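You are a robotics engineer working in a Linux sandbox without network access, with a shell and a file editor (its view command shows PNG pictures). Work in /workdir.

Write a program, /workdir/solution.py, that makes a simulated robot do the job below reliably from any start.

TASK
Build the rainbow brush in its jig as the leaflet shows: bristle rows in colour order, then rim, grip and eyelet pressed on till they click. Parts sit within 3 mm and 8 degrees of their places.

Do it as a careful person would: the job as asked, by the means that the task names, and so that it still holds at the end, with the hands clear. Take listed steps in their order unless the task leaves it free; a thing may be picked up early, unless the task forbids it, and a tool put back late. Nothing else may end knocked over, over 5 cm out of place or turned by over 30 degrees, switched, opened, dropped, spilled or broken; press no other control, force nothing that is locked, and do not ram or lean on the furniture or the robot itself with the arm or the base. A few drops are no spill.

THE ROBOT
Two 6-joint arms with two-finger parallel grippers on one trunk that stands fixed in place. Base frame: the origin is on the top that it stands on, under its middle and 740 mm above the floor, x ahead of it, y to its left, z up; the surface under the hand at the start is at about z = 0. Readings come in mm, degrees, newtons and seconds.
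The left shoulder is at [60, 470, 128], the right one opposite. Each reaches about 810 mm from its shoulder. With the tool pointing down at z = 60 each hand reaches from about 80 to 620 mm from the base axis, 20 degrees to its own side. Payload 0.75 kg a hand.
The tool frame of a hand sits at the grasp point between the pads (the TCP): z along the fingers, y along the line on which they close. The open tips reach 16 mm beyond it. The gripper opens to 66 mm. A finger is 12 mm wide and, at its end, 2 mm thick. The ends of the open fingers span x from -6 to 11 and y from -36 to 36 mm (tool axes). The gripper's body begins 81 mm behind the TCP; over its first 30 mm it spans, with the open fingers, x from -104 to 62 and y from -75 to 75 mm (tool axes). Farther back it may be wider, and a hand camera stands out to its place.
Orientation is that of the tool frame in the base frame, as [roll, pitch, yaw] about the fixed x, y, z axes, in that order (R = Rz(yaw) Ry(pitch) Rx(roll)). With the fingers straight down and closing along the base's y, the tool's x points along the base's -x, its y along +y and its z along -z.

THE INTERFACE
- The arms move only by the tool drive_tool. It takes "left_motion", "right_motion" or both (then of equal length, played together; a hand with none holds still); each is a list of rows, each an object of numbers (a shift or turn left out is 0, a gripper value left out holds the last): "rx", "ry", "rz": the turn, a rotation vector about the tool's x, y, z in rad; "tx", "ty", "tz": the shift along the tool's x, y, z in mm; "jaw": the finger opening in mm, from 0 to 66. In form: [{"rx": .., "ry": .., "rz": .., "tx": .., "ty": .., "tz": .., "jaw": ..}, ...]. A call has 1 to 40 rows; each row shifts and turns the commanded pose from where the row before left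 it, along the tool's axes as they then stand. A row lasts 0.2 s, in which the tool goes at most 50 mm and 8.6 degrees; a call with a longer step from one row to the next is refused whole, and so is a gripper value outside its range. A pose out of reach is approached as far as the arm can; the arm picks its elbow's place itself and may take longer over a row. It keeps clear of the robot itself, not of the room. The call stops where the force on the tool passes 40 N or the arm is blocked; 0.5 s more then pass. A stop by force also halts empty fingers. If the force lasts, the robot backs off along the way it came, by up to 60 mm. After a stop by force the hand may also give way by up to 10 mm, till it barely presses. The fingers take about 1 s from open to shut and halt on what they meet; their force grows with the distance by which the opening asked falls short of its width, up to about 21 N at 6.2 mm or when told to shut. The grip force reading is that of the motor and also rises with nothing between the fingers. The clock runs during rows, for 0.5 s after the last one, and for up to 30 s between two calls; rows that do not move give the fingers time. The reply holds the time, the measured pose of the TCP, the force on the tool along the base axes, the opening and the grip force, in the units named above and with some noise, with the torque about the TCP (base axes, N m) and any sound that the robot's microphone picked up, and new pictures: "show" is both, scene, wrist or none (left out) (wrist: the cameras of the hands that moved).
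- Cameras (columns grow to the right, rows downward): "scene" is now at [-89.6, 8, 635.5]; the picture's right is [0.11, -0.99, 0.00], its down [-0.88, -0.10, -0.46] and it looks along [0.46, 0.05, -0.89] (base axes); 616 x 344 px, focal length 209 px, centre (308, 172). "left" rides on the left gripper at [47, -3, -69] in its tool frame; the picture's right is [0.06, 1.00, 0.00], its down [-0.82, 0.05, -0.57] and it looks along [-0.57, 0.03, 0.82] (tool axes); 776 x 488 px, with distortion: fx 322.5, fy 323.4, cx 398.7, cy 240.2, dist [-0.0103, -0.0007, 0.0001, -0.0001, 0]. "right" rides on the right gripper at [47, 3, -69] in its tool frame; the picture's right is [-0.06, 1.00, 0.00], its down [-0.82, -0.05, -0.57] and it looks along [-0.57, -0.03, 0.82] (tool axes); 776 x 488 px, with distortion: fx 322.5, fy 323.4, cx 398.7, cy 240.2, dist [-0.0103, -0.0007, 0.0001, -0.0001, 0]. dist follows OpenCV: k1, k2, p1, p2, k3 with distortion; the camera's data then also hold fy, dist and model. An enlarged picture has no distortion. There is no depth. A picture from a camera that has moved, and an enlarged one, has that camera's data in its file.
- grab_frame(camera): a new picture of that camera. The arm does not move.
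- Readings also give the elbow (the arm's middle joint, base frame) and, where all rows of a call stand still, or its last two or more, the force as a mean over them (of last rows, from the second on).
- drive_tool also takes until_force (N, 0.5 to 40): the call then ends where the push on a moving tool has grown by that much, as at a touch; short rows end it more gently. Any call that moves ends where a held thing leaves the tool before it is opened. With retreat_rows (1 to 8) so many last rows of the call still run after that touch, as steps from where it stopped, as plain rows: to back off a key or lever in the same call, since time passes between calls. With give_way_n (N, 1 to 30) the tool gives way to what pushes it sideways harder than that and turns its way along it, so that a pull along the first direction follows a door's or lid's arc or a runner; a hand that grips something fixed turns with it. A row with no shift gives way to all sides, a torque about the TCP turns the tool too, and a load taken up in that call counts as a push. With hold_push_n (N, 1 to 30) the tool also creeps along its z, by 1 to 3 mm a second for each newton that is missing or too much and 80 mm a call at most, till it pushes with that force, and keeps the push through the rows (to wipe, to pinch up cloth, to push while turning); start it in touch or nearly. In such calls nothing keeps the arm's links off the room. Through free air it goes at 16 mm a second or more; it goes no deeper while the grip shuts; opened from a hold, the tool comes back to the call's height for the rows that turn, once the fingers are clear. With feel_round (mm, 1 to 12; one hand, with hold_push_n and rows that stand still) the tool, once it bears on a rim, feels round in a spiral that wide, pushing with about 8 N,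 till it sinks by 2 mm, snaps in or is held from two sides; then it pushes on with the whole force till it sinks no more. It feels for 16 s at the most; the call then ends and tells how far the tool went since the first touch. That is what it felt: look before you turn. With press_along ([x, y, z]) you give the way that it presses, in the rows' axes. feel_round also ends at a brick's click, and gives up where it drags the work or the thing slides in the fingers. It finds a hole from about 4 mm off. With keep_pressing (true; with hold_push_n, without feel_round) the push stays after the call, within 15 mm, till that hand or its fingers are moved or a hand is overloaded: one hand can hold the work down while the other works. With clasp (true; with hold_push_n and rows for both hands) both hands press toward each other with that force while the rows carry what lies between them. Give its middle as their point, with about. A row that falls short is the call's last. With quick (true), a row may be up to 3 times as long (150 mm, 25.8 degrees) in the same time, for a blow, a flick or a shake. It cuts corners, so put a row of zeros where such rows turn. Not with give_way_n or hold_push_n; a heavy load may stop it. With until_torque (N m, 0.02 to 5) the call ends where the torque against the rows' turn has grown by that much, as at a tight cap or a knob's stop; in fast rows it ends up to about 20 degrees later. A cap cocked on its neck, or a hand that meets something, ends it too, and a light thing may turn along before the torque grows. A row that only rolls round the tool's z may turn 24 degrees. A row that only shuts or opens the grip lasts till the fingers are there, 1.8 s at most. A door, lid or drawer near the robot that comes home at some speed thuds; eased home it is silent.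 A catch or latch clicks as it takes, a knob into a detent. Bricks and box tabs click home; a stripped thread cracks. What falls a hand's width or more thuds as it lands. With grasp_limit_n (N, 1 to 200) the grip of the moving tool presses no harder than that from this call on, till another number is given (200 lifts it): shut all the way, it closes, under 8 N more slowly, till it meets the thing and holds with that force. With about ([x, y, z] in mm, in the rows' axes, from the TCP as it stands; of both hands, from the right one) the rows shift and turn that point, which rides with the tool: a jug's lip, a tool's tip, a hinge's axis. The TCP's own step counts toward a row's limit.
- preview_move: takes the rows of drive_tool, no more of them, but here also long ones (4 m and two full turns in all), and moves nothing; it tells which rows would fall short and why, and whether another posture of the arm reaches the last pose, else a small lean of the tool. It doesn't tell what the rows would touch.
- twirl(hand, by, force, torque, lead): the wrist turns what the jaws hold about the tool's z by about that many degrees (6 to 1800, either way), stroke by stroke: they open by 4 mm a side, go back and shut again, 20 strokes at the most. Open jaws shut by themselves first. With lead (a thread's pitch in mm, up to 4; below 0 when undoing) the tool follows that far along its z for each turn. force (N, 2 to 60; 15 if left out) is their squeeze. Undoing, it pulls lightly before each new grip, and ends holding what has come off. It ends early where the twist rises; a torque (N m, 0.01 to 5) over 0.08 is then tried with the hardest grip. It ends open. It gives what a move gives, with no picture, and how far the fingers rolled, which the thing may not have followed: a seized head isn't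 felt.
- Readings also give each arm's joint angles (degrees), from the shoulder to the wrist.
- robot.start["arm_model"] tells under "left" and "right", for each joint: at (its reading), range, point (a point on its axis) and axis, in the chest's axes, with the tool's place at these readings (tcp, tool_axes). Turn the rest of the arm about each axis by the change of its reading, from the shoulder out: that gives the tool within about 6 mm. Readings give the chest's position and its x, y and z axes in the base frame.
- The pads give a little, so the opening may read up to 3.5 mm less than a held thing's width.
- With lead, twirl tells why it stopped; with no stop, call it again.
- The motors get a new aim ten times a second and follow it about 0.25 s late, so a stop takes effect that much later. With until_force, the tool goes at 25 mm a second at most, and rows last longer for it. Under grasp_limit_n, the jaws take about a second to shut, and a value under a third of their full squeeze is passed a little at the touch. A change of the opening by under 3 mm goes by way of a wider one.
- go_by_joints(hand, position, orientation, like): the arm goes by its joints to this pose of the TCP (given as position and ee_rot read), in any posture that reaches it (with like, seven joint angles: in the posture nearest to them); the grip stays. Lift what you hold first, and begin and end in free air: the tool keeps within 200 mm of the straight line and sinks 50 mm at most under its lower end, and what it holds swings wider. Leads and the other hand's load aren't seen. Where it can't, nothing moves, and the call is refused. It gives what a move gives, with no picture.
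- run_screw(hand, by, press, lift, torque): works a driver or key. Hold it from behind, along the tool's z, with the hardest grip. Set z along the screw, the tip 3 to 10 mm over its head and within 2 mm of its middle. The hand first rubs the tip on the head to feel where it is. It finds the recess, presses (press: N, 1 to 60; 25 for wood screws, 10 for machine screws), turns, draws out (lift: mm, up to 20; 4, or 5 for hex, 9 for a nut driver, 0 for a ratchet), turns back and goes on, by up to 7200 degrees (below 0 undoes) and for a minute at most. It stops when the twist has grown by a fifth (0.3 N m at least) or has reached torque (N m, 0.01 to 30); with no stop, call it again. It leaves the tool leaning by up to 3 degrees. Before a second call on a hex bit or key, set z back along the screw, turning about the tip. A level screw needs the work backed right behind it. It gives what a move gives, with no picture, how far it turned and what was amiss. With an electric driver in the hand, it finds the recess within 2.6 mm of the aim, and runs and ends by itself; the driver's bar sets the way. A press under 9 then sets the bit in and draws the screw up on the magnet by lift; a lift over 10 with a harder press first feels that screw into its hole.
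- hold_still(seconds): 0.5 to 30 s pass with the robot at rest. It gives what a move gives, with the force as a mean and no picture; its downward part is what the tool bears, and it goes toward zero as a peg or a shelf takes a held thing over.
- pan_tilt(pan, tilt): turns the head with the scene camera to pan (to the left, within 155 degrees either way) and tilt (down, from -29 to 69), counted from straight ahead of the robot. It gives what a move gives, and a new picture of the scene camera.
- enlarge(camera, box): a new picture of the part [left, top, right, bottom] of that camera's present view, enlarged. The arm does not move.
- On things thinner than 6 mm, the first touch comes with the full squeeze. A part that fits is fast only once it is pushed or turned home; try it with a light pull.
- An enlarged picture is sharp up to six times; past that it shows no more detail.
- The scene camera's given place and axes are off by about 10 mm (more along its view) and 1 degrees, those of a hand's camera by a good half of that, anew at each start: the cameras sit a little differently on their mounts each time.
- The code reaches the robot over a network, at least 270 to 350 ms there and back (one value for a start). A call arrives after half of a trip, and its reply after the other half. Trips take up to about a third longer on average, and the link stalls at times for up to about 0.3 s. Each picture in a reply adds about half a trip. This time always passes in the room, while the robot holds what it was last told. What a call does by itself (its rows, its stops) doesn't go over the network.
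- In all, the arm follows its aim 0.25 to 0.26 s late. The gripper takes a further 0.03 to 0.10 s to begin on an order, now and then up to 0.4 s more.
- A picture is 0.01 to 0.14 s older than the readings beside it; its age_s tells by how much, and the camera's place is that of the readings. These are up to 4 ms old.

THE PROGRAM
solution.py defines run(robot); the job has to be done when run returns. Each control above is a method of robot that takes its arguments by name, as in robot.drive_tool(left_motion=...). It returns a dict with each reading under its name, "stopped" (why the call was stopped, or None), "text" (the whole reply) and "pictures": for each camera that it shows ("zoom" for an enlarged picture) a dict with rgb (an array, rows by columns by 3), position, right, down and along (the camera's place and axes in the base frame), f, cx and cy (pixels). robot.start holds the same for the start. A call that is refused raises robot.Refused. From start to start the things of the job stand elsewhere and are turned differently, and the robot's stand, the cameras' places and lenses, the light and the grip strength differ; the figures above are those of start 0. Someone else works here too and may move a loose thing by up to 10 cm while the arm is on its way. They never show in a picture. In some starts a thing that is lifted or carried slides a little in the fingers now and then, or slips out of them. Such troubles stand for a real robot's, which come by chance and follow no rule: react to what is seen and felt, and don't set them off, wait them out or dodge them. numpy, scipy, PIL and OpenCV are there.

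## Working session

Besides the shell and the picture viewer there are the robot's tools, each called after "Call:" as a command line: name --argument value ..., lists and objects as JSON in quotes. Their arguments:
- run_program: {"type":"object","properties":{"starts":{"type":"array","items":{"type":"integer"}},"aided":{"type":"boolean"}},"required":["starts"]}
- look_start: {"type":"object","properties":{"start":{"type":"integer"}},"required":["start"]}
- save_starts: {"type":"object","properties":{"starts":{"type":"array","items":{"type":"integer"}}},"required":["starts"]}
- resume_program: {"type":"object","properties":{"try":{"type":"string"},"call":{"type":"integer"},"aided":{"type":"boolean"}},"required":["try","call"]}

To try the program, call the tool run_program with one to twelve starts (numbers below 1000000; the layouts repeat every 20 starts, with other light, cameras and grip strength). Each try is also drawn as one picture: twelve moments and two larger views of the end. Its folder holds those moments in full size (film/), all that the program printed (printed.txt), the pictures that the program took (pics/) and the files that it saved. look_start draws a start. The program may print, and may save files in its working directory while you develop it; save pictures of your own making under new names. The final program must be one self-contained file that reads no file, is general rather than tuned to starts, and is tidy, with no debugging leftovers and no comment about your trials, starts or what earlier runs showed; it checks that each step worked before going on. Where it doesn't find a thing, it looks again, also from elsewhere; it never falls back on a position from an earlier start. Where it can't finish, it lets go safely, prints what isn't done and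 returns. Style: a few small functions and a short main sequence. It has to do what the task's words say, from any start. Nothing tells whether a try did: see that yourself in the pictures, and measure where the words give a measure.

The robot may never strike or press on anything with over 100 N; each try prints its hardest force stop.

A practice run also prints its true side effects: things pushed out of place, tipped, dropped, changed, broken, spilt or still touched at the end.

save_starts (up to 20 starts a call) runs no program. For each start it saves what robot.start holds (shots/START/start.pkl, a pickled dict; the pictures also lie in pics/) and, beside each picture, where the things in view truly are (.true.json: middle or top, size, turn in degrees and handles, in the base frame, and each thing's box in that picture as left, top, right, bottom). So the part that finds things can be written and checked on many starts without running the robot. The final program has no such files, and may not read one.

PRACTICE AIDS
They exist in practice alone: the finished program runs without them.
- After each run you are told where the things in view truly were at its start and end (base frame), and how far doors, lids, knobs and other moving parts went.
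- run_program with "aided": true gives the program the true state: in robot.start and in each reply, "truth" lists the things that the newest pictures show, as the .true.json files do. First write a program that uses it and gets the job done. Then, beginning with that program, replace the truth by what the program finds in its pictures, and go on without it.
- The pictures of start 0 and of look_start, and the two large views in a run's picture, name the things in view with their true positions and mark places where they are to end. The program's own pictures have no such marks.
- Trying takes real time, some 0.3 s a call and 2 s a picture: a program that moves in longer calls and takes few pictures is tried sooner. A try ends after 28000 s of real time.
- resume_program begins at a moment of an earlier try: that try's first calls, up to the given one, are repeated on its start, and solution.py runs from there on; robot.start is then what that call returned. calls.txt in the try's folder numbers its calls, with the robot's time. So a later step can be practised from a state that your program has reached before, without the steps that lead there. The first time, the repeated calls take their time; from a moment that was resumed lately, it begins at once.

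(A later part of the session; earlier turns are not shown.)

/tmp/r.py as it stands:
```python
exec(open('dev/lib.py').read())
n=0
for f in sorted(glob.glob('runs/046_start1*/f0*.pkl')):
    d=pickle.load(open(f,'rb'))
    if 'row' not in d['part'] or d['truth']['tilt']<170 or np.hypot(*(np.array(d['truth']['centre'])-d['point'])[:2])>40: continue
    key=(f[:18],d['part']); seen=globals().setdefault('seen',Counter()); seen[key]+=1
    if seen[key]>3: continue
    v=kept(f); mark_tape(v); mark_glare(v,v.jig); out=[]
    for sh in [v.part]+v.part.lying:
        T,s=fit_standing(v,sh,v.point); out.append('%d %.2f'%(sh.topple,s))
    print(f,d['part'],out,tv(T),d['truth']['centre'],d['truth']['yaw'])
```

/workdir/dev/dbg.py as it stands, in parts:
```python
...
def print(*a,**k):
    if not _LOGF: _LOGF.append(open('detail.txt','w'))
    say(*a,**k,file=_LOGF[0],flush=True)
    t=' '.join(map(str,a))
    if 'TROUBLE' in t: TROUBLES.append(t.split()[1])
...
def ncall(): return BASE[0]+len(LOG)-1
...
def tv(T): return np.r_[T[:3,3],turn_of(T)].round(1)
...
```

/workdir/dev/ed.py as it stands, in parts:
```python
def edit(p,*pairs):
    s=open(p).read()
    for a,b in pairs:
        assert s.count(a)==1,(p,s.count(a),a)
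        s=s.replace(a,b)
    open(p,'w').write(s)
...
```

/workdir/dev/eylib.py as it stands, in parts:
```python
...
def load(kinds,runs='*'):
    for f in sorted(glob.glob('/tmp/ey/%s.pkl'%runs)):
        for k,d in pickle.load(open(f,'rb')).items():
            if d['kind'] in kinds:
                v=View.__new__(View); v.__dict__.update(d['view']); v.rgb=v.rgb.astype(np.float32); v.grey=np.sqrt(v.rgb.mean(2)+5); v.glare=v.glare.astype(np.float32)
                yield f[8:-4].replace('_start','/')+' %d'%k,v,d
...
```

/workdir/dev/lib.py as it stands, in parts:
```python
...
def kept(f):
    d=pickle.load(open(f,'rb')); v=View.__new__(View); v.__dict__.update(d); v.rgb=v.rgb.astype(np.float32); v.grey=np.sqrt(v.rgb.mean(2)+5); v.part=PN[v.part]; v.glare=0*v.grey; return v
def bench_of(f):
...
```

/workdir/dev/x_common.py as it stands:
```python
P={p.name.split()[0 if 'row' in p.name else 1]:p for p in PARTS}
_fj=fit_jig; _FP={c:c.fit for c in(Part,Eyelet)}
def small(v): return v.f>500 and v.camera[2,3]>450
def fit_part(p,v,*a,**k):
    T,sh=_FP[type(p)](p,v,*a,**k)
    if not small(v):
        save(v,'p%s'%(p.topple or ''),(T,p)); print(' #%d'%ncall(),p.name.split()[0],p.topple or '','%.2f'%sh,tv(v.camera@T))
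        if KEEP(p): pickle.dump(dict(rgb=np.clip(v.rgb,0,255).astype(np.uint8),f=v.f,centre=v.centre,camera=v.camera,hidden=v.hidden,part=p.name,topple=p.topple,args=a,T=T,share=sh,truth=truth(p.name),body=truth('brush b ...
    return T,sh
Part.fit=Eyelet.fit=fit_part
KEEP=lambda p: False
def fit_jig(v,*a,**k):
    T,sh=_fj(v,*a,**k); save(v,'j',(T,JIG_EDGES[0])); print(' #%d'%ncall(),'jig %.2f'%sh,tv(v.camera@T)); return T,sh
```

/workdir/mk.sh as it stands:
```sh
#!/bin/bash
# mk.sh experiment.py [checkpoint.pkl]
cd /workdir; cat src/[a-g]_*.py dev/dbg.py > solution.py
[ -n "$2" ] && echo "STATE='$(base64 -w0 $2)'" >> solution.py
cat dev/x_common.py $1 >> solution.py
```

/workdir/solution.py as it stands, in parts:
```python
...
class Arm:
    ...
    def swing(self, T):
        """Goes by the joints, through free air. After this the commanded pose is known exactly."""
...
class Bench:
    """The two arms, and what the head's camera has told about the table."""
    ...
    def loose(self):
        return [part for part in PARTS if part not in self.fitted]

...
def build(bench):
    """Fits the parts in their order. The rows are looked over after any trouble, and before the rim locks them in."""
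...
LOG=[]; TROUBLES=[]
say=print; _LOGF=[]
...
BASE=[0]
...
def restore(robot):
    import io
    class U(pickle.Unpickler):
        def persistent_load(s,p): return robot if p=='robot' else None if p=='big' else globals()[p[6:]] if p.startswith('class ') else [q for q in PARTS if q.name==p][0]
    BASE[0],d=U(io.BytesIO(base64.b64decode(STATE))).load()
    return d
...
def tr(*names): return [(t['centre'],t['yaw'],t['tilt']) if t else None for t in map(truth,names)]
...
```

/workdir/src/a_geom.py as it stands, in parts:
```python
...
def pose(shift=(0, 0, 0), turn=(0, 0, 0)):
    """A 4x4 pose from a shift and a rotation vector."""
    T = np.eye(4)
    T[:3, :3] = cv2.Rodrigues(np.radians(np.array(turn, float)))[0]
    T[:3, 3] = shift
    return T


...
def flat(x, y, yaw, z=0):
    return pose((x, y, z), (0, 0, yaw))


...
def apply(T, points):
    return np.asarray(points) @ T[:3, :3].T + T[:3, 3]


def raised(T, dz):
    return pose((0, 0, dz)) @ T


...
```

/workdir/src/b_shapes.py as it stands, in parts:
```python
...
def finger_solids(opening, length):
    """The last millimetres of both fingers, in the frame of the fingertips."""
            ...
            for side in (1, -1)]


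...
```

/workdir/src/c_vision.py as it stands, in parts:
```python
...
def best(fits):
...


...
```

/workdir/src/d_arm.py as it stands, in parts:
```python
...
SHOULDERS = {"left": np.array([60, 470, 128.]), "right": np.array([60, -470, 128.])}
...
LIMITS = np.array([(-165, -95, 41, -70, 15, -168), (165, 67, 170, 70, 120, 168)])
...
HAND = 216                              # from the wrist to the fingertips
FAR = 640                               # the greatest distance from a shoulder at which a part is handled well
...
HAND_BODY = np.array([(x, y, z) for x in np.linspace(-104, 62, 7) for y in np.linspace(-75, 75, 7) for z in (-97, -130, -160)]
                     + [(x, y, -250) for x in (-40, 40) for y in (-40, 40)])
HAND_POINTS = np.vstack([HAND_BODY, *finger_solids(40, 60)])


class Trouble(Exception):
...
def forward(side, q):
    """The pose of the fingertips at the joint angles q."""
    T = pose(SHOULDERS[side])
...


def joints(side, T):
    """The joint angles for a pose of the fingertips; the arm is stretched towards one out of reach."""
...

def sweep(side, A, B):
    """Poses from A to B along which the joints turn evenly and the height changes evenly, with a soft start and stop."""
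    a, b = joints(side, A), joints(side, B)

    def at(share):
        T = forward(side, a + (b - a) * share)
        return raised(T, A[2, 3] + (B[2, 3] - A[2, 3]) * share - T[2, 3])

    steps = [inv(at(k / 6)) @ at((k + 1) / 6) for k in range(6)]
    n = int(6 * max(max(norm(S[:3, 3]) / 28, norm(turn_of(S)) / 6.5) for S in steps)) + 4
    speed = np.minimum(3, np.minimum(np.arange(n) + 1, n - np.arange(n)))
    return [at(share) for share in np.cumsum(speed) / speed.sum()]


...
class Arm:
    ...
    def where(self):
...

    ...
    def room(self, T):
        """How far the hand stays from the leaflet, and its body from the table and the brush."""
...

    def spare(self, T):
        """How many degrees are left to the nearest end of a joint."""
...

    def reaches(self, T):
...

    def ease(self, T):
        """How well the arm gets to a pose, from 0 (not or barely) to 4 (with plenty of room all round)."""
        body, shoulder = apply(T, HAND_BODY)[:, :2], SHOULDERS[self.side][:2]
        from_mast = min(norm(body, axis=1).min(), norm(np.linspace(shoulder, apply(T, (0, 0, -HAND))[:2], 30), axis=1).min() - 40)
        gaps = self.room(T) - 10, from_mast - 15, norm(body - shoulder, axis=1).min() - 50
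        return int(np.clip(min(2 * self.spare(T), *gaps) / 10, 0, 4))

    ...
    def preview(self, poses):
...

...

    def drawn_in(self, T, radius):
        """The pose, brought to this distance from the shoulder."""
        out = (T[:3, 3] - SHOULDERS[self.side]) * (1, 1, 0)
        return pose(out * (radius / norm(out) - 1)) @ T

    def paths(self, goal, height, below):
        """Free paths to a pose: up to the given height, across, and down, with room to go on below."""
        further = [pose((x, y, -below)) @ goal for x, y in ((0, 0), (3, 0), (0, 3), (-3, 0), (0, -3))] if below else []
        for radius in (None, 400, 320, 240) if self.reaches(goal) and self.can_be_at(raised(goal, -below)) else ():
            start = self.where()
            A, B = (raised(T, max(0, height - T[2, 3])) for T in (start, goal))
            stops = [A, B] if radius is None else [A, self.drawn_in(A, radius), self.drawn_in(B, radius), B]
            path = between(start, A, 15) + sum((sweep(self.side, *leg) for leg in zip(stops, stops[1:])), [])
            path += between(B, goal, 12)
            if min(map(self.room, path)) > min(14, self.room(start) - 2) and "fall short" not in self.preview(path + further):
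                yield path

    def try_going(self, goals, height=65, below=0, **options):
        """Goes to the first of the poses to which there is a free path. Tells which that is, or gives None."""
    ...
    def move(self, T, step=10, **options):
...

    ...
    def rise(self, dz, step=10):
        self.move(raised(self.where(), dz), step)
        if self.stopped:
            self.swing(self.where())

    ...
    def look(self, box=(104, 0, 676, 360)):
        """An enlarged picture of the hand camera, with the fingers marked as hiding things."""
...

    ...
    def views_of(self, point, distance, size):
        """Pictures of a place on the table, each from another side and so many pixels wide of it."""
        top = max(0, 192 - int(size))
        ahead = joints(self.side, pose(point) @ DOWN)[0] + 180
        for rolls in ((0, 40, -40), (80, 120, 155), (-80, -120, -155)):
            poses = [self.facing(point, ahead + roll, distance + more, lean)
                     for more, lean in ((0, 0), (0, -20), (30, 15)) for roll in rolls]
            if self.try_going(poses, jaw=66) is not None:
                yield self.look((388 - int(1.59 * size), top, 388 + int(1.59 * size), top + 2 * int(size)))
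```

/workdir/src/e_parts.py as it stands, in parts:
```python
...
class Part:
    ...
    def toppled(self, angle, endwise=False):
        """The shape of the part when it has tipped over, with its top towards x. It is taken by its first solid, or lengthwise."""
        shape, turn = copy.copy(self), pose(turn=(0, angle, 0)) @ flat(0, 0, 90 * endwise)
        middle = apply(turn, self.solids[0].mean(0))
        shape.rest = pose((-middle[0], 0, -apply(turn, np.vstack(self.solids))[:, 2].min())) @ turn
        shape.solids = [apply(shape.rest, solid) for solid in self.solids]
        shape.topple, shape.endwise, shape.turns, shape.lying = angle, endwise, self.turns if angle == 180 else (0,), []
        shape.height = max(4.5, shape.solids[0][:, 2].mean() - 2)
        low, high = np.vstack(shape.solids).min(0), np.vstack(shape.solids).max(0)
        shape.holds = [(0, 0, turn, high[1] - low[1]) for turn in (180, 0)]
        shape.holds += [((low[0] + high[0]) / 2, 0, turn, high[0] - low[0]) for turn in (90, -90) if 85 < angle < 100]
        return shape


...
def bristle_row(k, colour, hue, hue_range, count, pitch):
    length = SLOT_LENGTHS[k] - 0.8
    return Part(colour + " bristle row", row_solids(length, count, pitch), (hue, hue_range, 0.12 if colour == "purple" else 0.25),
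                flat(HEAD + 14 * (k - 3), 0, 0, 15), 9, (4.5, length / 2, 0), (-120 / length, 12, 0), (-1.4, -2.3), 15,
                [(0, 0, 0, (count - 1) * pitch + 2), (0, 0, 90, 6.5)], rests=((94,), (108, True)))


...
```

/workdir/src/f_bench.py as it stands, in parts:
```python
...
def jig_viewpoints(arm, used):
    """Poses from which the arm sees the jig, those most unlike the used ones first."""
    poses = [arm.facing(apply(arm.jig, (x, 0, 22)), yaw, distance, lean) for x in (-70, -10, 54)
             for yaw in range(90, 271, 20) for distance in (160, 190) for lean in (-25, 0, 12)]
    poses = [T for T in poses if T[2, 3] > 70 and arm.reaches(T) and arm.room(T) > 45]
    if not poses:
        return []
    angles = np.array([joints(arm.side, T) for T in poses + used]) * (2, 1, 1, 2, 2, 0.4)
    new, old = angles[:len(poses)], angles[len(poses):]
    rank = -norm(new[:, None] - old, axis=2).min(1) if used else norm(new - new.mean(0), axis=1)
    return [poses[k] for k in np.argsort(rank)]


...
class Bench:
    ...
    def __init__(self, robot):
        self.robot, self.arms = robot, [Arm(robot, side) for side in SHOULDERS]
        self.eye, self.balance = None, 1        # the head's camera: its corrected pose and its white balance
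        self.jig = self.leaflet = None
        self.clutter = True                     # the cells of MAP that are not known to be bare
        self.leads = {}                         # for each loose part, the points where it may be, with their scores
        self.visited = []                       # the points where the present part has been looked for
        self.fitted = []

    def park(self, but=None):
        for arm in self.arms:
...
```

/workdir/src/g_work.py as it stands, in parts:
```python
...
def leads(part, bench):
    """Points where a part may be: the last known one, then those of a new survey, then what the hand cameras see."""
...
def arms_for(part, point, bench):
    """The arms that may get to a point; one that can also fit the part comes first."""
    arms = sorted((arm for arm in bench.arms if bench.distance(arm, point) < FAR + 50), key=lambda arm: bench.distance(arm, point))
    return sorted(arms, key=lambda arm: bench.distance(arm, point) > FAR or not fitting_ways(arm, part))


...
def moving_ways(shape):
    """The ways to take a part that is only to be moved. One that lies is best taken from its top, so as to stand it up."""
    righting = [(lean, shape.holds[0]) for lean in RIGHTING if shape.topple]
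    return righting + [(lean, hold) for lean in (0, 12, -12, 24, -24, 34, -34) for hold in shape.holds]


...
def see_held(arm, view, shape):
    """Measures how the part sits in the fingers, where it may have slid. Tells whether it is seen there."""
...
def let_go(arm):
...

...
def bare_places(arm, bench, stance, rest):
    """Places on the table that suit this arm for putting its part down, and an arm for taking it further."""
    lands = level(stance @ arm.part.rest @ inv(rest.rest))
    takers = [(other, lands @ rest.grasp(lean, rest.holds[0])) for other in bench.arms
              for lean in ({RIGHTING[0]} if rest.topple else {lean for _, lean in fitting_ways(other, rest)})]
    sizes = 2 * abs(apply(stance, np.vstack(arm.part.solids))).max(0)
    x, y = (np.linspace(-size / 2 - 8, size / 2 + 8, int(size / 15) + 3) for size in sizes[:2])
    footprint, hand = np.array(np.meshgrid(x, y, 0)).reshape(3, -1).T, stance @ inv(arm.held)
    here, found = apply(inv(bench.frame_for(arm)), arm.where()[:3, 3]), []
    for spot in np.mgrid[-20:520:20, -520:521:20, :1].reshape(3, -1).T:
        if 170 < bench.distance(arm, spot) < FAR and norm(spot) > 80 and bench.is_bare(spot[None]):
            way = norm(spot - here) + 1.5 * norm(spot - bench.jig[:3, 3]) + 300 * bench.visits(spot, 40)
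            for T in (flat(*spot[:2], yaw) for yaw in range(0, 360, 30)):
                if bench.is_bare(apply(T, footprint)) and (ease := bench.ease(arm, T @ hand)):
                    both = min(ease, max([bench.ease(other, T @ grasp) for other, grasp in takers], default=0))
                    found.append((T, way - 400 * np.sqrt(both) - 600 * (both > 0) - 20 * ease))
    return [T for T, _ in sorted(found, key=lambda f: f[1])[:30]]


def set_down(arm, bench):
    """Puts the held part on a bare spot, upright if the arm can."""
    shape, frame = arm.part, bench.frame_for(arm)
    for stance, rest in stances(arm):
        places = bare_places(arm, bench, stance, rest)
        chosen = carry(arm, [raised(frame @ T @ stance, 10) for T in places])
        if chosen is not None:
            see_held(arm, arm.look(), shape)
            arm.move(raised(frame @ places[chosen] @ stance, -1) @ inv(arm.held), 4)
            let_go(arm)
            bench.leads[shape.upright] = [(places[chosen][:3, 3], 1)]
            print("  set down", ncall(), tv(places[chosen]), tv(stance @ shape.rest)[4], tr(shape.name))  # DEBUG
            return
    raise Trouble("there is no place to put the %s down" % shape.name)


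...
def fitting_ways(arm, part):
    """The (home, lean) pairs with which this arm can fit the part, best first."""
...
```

```bash
cd /workdir; cat >> dev/ed.py <<'E'

def ed(p,a,b): edit(p,(a,b))
E
sed -i 's/v.glare=0\*v.grey;/v.glare=v.tape=0*v.grey;/' dev/lib.py
cat > /tmp/e.py <<'E'
exec(open('dev/ed.py').read())
ed('src/e_parts.py','rests=((94,), (108, True)))','rests=((94,), (108, True), (180,)))')
ed('src/e_parts.py','for turn in (90, -90) if 85 < angle < 100]','for turn in (90, -90) if not endwise]')
ed('src/g_work.py','''    return righting + [(lean, hold) for lean in (0, 12, -12, 24, -24, 34, -34) for hold in shape.holds]''',
'''    ways = [(lean, hold) for lean in (0, 12, -12, 24, -24, 34, -34) for hold in shape.holds]
    return righting + sorted(ways, key=lambda way: 0 < shape.topple < 85 and way[1][2] % 180)''')
ed('src/d_arm.py','''HAND_POINTS = np.vstack([HAND_BODY, *finger_solids(40, 60)])
''','''HAND_POINTS = np.vstack([HAND_BODY, *finger_solids(40, 60)])
MAST = np.array([(-0.45 * max(0, z - 130), 0, z) for z in range(0, 460, 20)])   # the axis of the head's mast
''')
ed('src/d_arm.py','''def sweep(side, A, B):''','''def from_mast(T):
    """How far the body of a hand stays from the mast's axis; all that is clear of it counts the same."""
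    return min(50, norm(apply(T, HAND_BODY)[:, None] - MAST, axis=2).min())


def sweep(side, A, B):''')
ed('src/d_arm.py','''        from_mast = min(norm(body, axis=1).min(), norm(np.linspace(shoulder, apply(T, (0, 0, -HAND))[:2], 30), axis=1).min() - 40)
        gaps = self.room(T) - 10, from_mast - 15,''','''        forearm = np.linspace(shoulder, apply(T, (0, 0, -HAND))[:2], 30)
        gaps = self.room(T) - 10, norm(body, axis=1).min() - 15, norm(forearm, axis=1).min() - 55,''')
ed('src/d_arm.py','''    def drawn_in(self, T, radius):
        """The pose, brought to this distance from the shoulder."""
        out = (T[:3, 3] - SHOULDERS[self.side]) * (1, 1, 0)
        return pose(out * (radius / norm(out) - 1)) @ T
''','''    def way_in(self, T, radius):
        """Stops that lead from a pose to this distance from the shoulder; from beyond the mast, round its front."""
        shoulder, stops = pose(SHOULDERS[self.side]), [T]
        out = (T - shoulder)[:3, 3] * (1, 1, 0)
        bearing = np.degrees(np.arctan2(out[1], out[0]))
        if norm(out) > 440 and abs(bearing) > 72:
            stops.append(shoulder @ flat(0, 0, 70 * np.sign(bearing) - bearing) @ inv(shoulder) @ T)
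            out = (stops[-1] - shoulder)[:3, 3] * (1, 1, 0)
        return stops + [pose(out * (radius / norm(out) - 1)) @ stops[-1]]
''')
ed('src/d_arm.py','''[A, self.drawn_in(A, radius), self.drawn_in(B, radius), B]''','''self.way_in(A, radius) + self.way_in(B, radius)[::-1]''')
ed('src/d_arm.py','''            if min(map(self.room, path)) > min(14, self.room(start) - 2) and "fall short" not in self.preview(path + further):
                yield path''','''            clear = min(map(from_mast, path)) > min(map(from_mast, (start, A, B, goal))) - 10
            if clear and min(map(self.room, path)) > min(14, self.room(start) - 2):
                if "fall short" not in self.preview(path + further):
                    yield path''')
ed('src/d_arm.py','''        self.move(raised(self.where(), dz), step)
        if self.stopped:''','''        goal = raised(self.where(), dz)
        try:
            self.move(goal, step)
        except Trouble:
            if self.reply["stopped"] or self.spare(goal) > 0:
                raise
            self.move(forward(self.side, np.clip(joints(self.side, goal), *LIMITS + self.offsets)), step)
        if self.stopped:''')
ed('src/d_arm.py','''            if self.try_going(poses, jaw=66) is not None:''','''            if self.try_going([T for T in poses if from_mast(T) > 40], jaw=66) is not None:''')
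ed('src/f_bench.py','''arm.reaches(T) and arm.room(T) > 45]''','''arm.reaches(T) and arm.room(T) > 45 and from_mast(T) > 40]''')
ed('src/f_bench.py','''        self.fitted = []

''','''        self.taker = None                       # the arm for which that part has just been put down
        self.fitted = []

''')
ed('src/g_work.py','''    """The arms that may get to a point; one that can also fit the part comes first."""
    arms = sorted((arm for arm in bench.arms if bench.distance(arm, point) < FAR + 50), key=lambda arm: bench.distance(arm, point))
    return sorted(arms, key=lambda arm: bench.distance(arm, point) > FAR or not fitting_ways(arm, part))''',
'''    """The arms that may get to a point: first the one for which the part was put there, then one that can fit it."""
    def rank(arm):
        distance = bench.distance(arm, point)
        return arm is not taker, distance > FAR or not fitting_ways(arm, part), distance

    taker, bench.taker = bench.taker, None
    return sorted((arm for arm in bench.arms if bench.distance(arm, point) < FAR + 50), key=rank)''')
ed('src/g_work.py','''    """Places on the table that suit this arm for putting its part down, and an arm for taking it further."""''','''    """Places on the table that suit this arm for putting its part down, each with an arm that can take it further."""''')
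ed('src/g_work.py','''                    both = min(ease, max([bench.ease(other, T @ grasp) for other, grasp in takers], default=0))
                    found.append((T, way - 400 * np.sqrt(both) - 600 * (both > 0) - 20 * ease))
    return [T for T, _ in sorted(found, key=lambda f: f[1])[:30]]''','''                    taker, both = best([(None, 0)] + [(other, min(ease, bench.ease(other, T @ grasp))) for other, grasp in takers])
                    found.append((T, taker, way - 400 * np.sqrt(both) - 600 * (both > 0) - 20 * ease))
    return [place[:2] for place in sorted(found, key=lambda place: place[2])[:30]]''')
ed('src/g_work.py','''for T in places])
        if chosen is not None:
            see_held(arm, arm.look(), shape)
            arm.move(raised(frame @ places[chosen] @ stance, -1) @ inv(arm.held), 4)
            let_go(arm)
            bench.leads[shape.upright] = [(places[chosen][:3, 3], 1)]
            print("  set down", ncall(), tv(places[chosen]), tv''','''for T, _ in places])
        if chosen is not None:
            place, bench.taker = places[chosen]
            see_held(arm, arm.look(), shape)
            arm.move(raised(frame @ place @ stance, -1) @ inv(arm.held), 4)
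            let_go(arm)
            bench.leads[shape.upright] = [(place[:3, 3], 1)]
            print("  set down", ncall(), arm.side, bench.taker and bench.taker.side, tv(place), tv''')
E
python3 /tmp/e.py; python3 /tmp/r.py
```

```text
runs/046_start160/f0114.pkl orange bristle row ['0 0.17', '94 0.14', '108 0.25', '180 0.93'] [ 272.9 -141.     0.2    0.     0.    87. ] [265.0, -136.0, 14.0] -92.0
runs/046_start160/f0118.pkl orange bristle row ['0 0.24', '94 0.20', '108 0.33', '180 0.98'] [ 270.2 -139.9   -0.2    0.     0.    87.4] [265.0, -136.0, 14.0] -92.0
runs/046_start160/f0148.pkl orange bristle row ['0 0.08', '94 0.27', '108 0.12', '180 0.86'] [ 257.8 -139.     2.5    0.     0.    87.6] [265.0, -136.0, 14.0] -92.0
runs/046_start168/f0373.pkl blue bristle row ['0 0.39', '94 0.37', '108 0.36', '180 0.95'] [321.2 -70.7   0.1   0.    0.  136.5] [332.0, -77.0, 14.0] 136.0
runs/046_start168/f0402.pkl blue bristle row ['0 0.35', '94 0.39', '108 0.37', '180 0.97'] [321.1 -70.8   0.1   0.    0.  136.5] [332.0, -77.0, 14.0] 136.0
runs/046_start168/f0431.pkl blue bristle row ['0 0.37', '94 0.38', '108 0.30', '180 0.95'] [321.4 -70.6  -0.    0.    0.  136.5] [332.0, -77.0, 14.0] 136.0
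runs/046_start172/f0298.pkl yellow bristle row ['0 0.16', '94 0.19', '108 0.05', '180 0.97'] [221.6 122.5   1.2   0.    0.   22.2] [219.0, 117.0, 14.0] 22.0
runs/046_start172/f0308.pkl yellow bristle row ['0 0.08', '94 0.12', '108 0.34', '180 0.89'] [217.5 116.9   0.4   0.    0.   22. ] [219.0, 117.0, 14.0] 22.0
runs/046_start172/f0372.pkl yellow bristle row ['0 0.25', '94 0.14', '108 0.19', '180 0.98'] [221.8 122.4   1.1   0.    0.   22.3] [219.0, 117.0, 14.0] 22.0
```

```bash
cd /workdir; sed -i 's/takers = \[(other, lands @ rest.grasp(lean, rest.holds\[0\])) for other in bench.arms$/takers = [(other, lands @ rest.grasp(lean, rest.holds[0])) for other in bench.arms[::-1]/' src/g_work.py; grep -n "takers = " src/g_work.py; cat dev/e23.py; for s in 160 168 172 174 167; do echo $s; grep -E "DROPPED|^==|CKPT" runs/046_start$s/detail.txt | tail -3; done; grep -E "^(11[0-9]|9[0-9]) " runs/046_start160/calls.txt | cut -c1-80 | head -3
```

```text
157:    takers = [(other, lands @ rest.grasp(lean, rest.holds[0])) for other in bench.arms[::-1]
def main(robot):
    if 'STATE' in globals(): b=restore(robot)['b']
    else: b=Bench(robot); b.set_up()
    try: build(b)
    except Trouble as t: say(t); make_safe(b)
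    b.park(); say('fitted',len(b.fitted),'calls',ncall())
160
== orange bristle row 65
CKPT orange 65
  DROPPED orange bristle row 85 in jig [  48. -112.   13.] 180
168
== blue bristle row 320
CKPT blue 320
  DROPPED blue bristle row 344 in jig [ 49. -76.  15.] 180
172
== yellow bristle row 243
CKPT yellow 243
  DROPPED yellow bristle row 268 in jig [-197.   -4.   15.] 180
174
== hanging eyelet 581
CKPT eyelet 581
  DROPPED hanging eyelet 605 in jig [ 83. 112.   5.] 58
167
== teal bristle row 481
CKPT teal 481
  DROPPED teal bristle row 505 in jig [-143. -107.    3.] 94
90 147.1 s go_by_joints
91 147.4 s grab_frame
92 148.8 s go_by_joints
```

```bash
cd /workdir; cat > dev/mkres.py <<'E'
# mkres.py run:part:call ... -> solution.py that resumes after a drop and fits that one part
import sys,pickle,base64,os
S={}
for a in sys.argv[1:]:
    run,part,call=a.split(':'); L=pickle.load(open('runs/%s/log.pkl'%run,'rb'))
    S[L[int(call)][2]['time_s']]=(int(call),base64.b64encode(open('runs/%s/ck_%s.pkl'%(run,part),'rb').read()).decode())
open('dev/tmp_main.py','w').write('STATES=%r\n'%S+'''
Bench.taker=None
_tick=Bench.tick_off
def tick_off(b,p):
    _tick(b,p); say('FITTED',p.name,ncall(),tr(p.name)); raise KeyboardInterrupt
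Bench.tick_off=tick_off
_make_safe=make_safe
def make_safe(b):
    if len(LOG)>450: say('limit'); raise KeyboardInterrupt
    return _make_safe(b)
def main(robot):
    global STATE
    call,STATE=STATES[min(STATES,key=lambda t:abs(t-robot.start['time_s']))]
    b=restore(robot)['b']; BASE[0]=call; b.leads.pop(b.loose()[0],None)
    for a in b.arms:
        a.reply=robot.start; a.swing(a.where())
    try: build(b)
    except Trouble as t: say(t)
    except KeyboardInterrupt: pass
''')
os.system('./mk.sh dev/tmp_main.py')
E
python3 dev/mkres.py 046_start160:orange:85 046_start168:blue:344 046_start172:yellow:268 046_start174:eyelet:605 046_start167:teal:505; ls -la solution.py
```

```text
-rw-r--r-- 1 agent agent 861591 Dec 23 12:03 solution.py
```

Call:
resume_program --try "046_start160" --call 85 --aided true

```text
start 160: the program ran to its end; ended at 302 s after 99 calls; force stops 0; side effects: none; picture: runs/047_start160/film.png
truly, at the start (base frame, mm): red bristle row middle [241.0, 36.0, 14.0], turned 180.0 degrees; orange bristle row middle [238.0, -242.0, 14.0], turned 178.0 degrees; yellow bristle row middle [276.0, 296.0, 14.0], turned 49.0 degrees; green bristle row middle [453.0, -212.0, 14.0], turned -57.0 degrees; teal bristle row middle [271.0, -27.0, 14.0], turned 146.0 degrees; blue bristle row middle [484.0, -405.0, 14.0], turned 165.0 degrees; purple bristle row middle [336.0, 206.0, 14.0], turned -51.0 degrees; brush rim middle [134.0, -335.0, 5.0], turned 134.0 degrees; handle grip middle [493.0, 150.0, 6.0], turned -155.0 degrees; hanging eyelet middle [341.0, -295.0, 7.0], turned 63.0 degrees; brush body middle [370.0, -86.0, 16.0], turned -90.0 degrees; leaflet middle [616.0, -133.0, 133.0], turned -96.0 degrees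; eyelet stand middle [335.0, -400.0, 5.0], turned -90.0 degrees
truly, at the end (base frame, mm): red bristle row middle [371.0, -97.0, 29.0], turned -90.0 degrees; orange bristle row middle [371.0, -112.0, 29.0], turned -90.0 degrees; yellow bristle row middle [276.0, 296.0, 14.0], turned 49.0 degrees; green bristle row middle [453.0, -212.0, 14.0], turned -57.0 degrees; teal bristle row middle [271.0, -27.0, 14.0], turned 146.0 degrees; blue bristle row middle [484.0, -405.0, 14.0], turned 165.0 degrees; purple bristle row middle [336.0, 206.0, 14.0], turned -51.0 degrees; brush rim middle [134.0, -335.0, 5.0], turned 134.0 degrees; handle grip middle [493.0, 150.0, 6.0], turned -155.0 degrees; brush body middle [371.0, -86.0, 16.0], turned -90.0 degrees; leaflet middle [616.0, -133.0, 133.0], turned -96.0 degrees; eyelet stand middle [335.0, -400.0, 5.0], turned -90.0 degrees
FITTED orange bristle row 184 [([371.0, -112.0, 29.0], -90.0, 0)]
troubles
```

Call:
resume_program --try "046_start168" --call 344 --aided true

```text
start 168: the program ran to its end; ended at 757 s after 111 calls; force stops 0; side effects: none; picture: runs/048_start168/film.png
truly, at the start (base frame, mm): red bristle row middle [113.0, 80.0, 14.0], turned -52.0 degrees; orange bristle row middle [350.0, -20.0, 14.0], turned 58.0 degrees; yellow bristle row middle [498.0, 291.0, 14.0], turned 71.0 degrees; green bristle row middle [138.0, -140.0, 14.0], turned -106.0 degrees; teal bristle row middle [600.0, 223.0, 14.0], turned -172.0 degrees; blue bristle row middle [495.0, -17.0, 14.0], turned 169.0 degrees; purple bristle row middle [424.0, 117.0, 14.0], turned -97.0 degrees; brush rim middle [532.0, -462.0, 5.0], turned -153.0 degrees; handle grip middle [250.0,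 -88.0, 6.0], turned 54.0 degrees; brush body middle [420.0, -36.0, 16.0], turned -90.0 degrees; eyelet stand middle [385.0, -350.0, 5.0], turned -90.0 degrees; leaflet middle [685.0, -40.0, 133.0], turned -95.0 degrees
truly, at the end (base frame, mm): red bristle row middle [421.0, -48.0, 29.0], turned -89.0 degrees; orange bristle row middle [421.0, -62.0, 29.0], turned 90.0 degrees; yellow bristle row middle [421.0, -77.0, 29.0], turned 90.0 degrees; green bristle row middle [421.0, -90.0, 29.0], turned -90.0 degrees; teal bristle row middle [421.0, -105.0, 29.0], turned -90.0 degrees; blue bristle row middle [422.0, -118.0, 29.0], turned -90.0 degrees; purple bristle row middle [424.0, 117.0, 14.0], turned -97.0 degrees; brush rim middle [532.0, -462.0, 5.0], turned -153.0 degrees; handle grip middle [250.0, -88.0, 6.0], turned 54.0 degrees; brush body middle [421.0, -36.0, 16.0], turned -90.0 degrees; eyelet stand middle [385.0, -350.0, 5.0], turned -90.0 degrees; leaflet middle [685.0, -40.0, 133.0], turned -95.0 degrees
FITTED blue bristle row 455 [([422.0, -118.0, 29.0], -90.0, 0)]
troubles
```

Call:
resume_program --try "046_start172" --call 268 --aided true

```text
start 172: the program ran to its end; ended at 614 s after 134 calls; force stops 0; side effects: none; picture: runs/049_start172/film.png
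truly, at the start (base frame, mm): red bristle row middle [249.0, 169.0, 14.0], turned -22.0 degrees; orange bristle row middle [50.0, -90.0, 14.0], turned -137.0 degrees; yellow bristle row middle [261.0, 96.0, 14.0], turned -55.0 degrees; green bristle row middle [142.0, -116.0, 14.0], turned 85.0 degrees; teal bristle row middle [142.0, 293.0, 14.0], turned 108.0 degrees; blue bristle row middle [168.0, -258.0, 14.0], turned 22.0 degrees; purple bristle row middle [284.0, -96.0, 14.0], turned 116.0 degrees; brush rim middle [-16.0, -276.0, 5.0], turned 135.0 degrees; handle grip middle [131.0, 213.0, 6.0], turned 0.0 degrees; hanging eyelet middle [134.0, -12.0, 7.0], turned -43.0 degrees; leaflet middle [453.0, 67.0, 133.0], turned -93.0 degrees; brush body middle [220.0, -86.0, 16.0], turned -90.0 degrees
truly, at the end (base frame, mm): red bristle row middle [221.0, -97.0, 29.0], turned 90.0 degrees; orange bristle row middle [221.0, -111.0, 29.0], turned -90.0 degrees; yellow bristle row middle [221.0, -126.0, 29.0], turned -90.0 degrees; green bristle row middle [142.0, -116.0, 14.0], turned 85.0 degrees; teal bristle row middle [142.0, 293.0, 14.0], turned 108.0 degrees; blue bristle row middle [168.0, -258.0, 14.0], turned 22.0 degrees; purple bristle row middle [284.0, -96.0, 14.0], turned 116.0 degrees; brush rim middle [-16.0, -276.0, 5.0], turned 135.0 degrees; handle grip middle [131.0, 213.0, 6.0], turned 0.0 degrees; hanging eyelet middle [134.0, -12.0, 7.0], turned -43.0 degrees; brush body middle [221.0, -86.0, 16.0], turned -90.0 degrees; eyelet stand middle [185.0, -400.0, 5.0], turned -90.0 degrees; leaflet middle [453.0, 67.0, 133.0], turned -93.0 degrees
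FITTED yellow bristle row 402 [([221.0, -126.0, 29.0], -90.0, 0)]
troubles
```

Call:
resume_program --try "046_start174" --call 605 --aided true

```text
start 174: the program ran to its end; ended at 1181 s after 111 calls; force stops 0; side effects: none; picture: runs/050_start174/film.png
truly, at the start (base frame, mm): red bristle row middle [314.0, 170.0, 14.0], turned 73.0 degrees; orange bristle row middle [215.0, 78.0, 14.0], turned 170.0 degrees; yellow bristle row middle [271.0, 412.0, 14.0], turned -136.0 degrees; green bristle row middle [183.0, -368.0, 14.0], turned 85.0 degrees; teal bristle row middle [113.0, 269.0, 14.0], turned -41.0 degrees; blue bristle row middle [408.0, -126.0, 14.0], turned 92.0 degrees; purple bristle row middle [273.0, 284.0, 14.0], turned 54.0 degrees; brush rim middle [122.0, -198.0, 5.0], turned -99.0 degrees; handle grip middle [218.0, -34.0, 6.0], turned -96.0 degrees; eyelet stand middle [285.0, -300.0, 5.0], turned -90.0 degrees; leaflet middle [569.0, 118.0, 133.0], turned -88.0 degrees
truly, at the end (base frame, mm): red bristle row middle [320.0, 3.0, 29.0], turned 90.0 degrees; yellow bristle row middle [320.0, -25.0, 29.0], turned -90.0 degrees; green bristle row middle [320.0, -39.0, 29.0], turned -90.0 degrees; teal bristle row middle [319.0, -53.0, 29.0], turned 90.0 degrees; blue bristle row middle [319.0, -67.0, 29.0], turned 90.0 degrees; purple bristle row middle [319.0, -81.0, 29.0], turned -90.0 degrees; brush rim middle [319.0, -40.0, 25.0], turned -89.0 degrees; handle grip middle [320.0, 67.0, 21.0], turned -90.0 degrees; hanging eyelet middle [320.0, 115.0, 20.0], turned 76.0 degrees; brush body middle [319.0, 14.0, 16.0], turned -90.0 degrees; leaflet middle [569.0, 118.0, 133.0], turned -88.0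 degrees; eyelet stand middle [285.0, -300.0, 5.0], turned -90.0 degrees
FITTED hanging eyelet 716 [([320.0, 115.0, 20.0], 76.0, 0)]
troubles
```

Call:
resume_program --try "046_start167" --call 505 --aided true

```text
start 167: the program ran to its end; ended at 1016 s after 107 calls; force stops 0; side effects: none; picture: runs/051_start167/film.png
truly, at the start (base frame, mm): red bristle row middle [292.0, 227.0, 14.0], turned -140.0 degrees; orange bristle row middle [329.0, -255.0, 14.0], turned -107.0 degrees; yellow bristle row middle [52.0, 84.0, 14.0], turned 4.0 degrees; green bristle row middle [137.0, -318.0, 14.0], turned -69.0 degrees; teal bristle row middle [240.0, 135.0, 14.0], turned -167.0 degrees; blue bristle row middle [191.0, -85.0, 14.0], turned 30.0 degrees; purple bristle row middle [96.0, 24.0, 14.0], turned -4.0 degrees; brush rim middle [128.0, -218.0, 5.0], turned 100.0 degrees; handle grip middle [261.0, 27.0, 6.0], turned 92.0 degrees; hanging eyelet middle [133.0, -51.0, 7.0], turned 50.0 degrees; brush body middle [320.0, -36.0, 16.0], turned -90.0 degrees; leaflet middle [551.0, -28.0, 133.0], turned -105.0 degrees; eyelet stand middle [285.0, -350.0, 5.0], turned -90.0 degrees
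truly, at the end (base frame, mm): red bristle row middle [321.0, -48.0, 29.0], turned -90.0 degrees; orange bristle row middle [321.0, -62.0, 29.0], turned -90.0 degrees; yellow bristle row middle [321.0, -76.0, 29.0], turned -89.0 degrees; green bristle row middle [321.0, -90.0, 29.0], turned 90.0 degrees; teal bristle row middle [321.0, -104.0, 29.0], turned -89.0 degrees; blue bristle row middle [194.0, -89.0, 14.0], turned 29.0 degrees; purple bristle row middle [96.0, 24.0, 14.0], turned -4.0 degrees; brush rim middle [128.0, -218.0, 5.0], turned 100.0 degrees; handle grip middle [261.0, 27.0, 6.0], turned 92.0 degrees; hanging eyelet middle [133.0, -51.0, 7.0], turned 50.0 degrees; brush body middle [320.0, -36.0, 16.0], turned -89.0 degrees; leaflet middle [551.0, -28.0, 133.0], turned -105.0 degrees; eyelet stand middle [285.0, -350.0, 5.0], turned -90.0 degrees
FITTED teal bristle row 612 [([321.0, -104.0, 29.0], -89.0, 0)]
troubles
```

```bash
cd /workdir; cp -r src old/src_051; cat > final.sh <<'E'
#!/bin/bash
cd /workdir; cat src/[a-g]_*.py | grep -v '# DEBUG' > solution.py
E
chmod +x final.sh; ./final.sh; python3 -m py_compile solution.py && echo compiled; python3 -m pyflakes solution.py 2>&1 | head; grep -n -E "print\(|open\(|pickle|truth|ncall|tv\(|tr\(" solution.py; wc solution.py; awk 'length>130' solution.py | wc -l; awk '{ if (length>m) m=length } END {print m}' solution.py; head -12 solution.py; python3 - <<'E'
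import ast,builtins
src=open('/workdir/solution.py').read(); t=ast.parse(src)
names={n.id for n in ast.walk(t) if isinstance(n,ast.Name) and isinstance(n.ctx,ast.Load)}
defs={n.id for n in ast.walk(t) if isinstance(n,ast.Name) and isinstance(n.ctx,ast.Store)}|{n.name for n in ast.walk(t) if isinstance(n,(ast.FunctionDef,ast.ClassDef))}|{a.arg for n in ast.walk(t) if isinstance(n,ast.arguments) for a in n.args+n.kwonlyargs+[x for x in (n.vararg,n.kwarg) if x]}|{(a.asname or a.name) for n in ast.walk(t) if isinstance(n,(ast.Import,ast.ImportFrom)) for a in n.names}|{n.name for n in ast.walk(t) if isinstance(n,ast.ExceptHandler)}
print('undefined',names-defs-set(dir(builtins)))
attrs={n.attr for n in ast.walk(t) if isinstance(n,ast.Attribute) and isinstance(n.ctx,ast.Load)}
print('unused',{n.name for n in ast.walk(t) if isinstance(n,(ast.FunctionDef,ast.ClassDef))}-names-attrs, {n.id for n in ast.walk(t) if isinstance(n,ast.Name) and isinstance(n.ctx,ast.Store)}-names-attrs)
print('attrs stored unused',{n.attr for n in ast.walk(t) if isinstance(n,ast.Attribute) and isinstance(n.ctx,ast.Store)}-attrs)
E
```

```text
compiled
python3.13: No module named pyflakes
1516:            print("Trying the %s again: %s" % (part.name, trouble))
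1534:        print("Stopped:", trouble)
1543:    print("Not fitted: " + ", ".join(missing) if missing else "The brush is built.")
 1543 10118 75284 solution.py
7
139
import copy
from collections import Counter
from itertools import islice

import cv2
import numpy as np
from numpy.linalg import inv, norm
from scipy.optimize import least_squares
from scipy.spatial.transform import Rotation


# ------------------------------------------------------------------ geometry (mm, degrees)
undefined set()
unused {'run', '__init__'} {'_'}
attrs stored unused set()
```

```bash
cd /workdir; cp solution.py old/final_051.py; ./mk.sh dev/e27.py; tail -c 100 solution.py
```

```text
',(T,JIG_EDGES[0])); print(' #%d'%ncall(),'jig %.2f'%sh,tv(v.camera@T)); return T,sh
main=final_run
```

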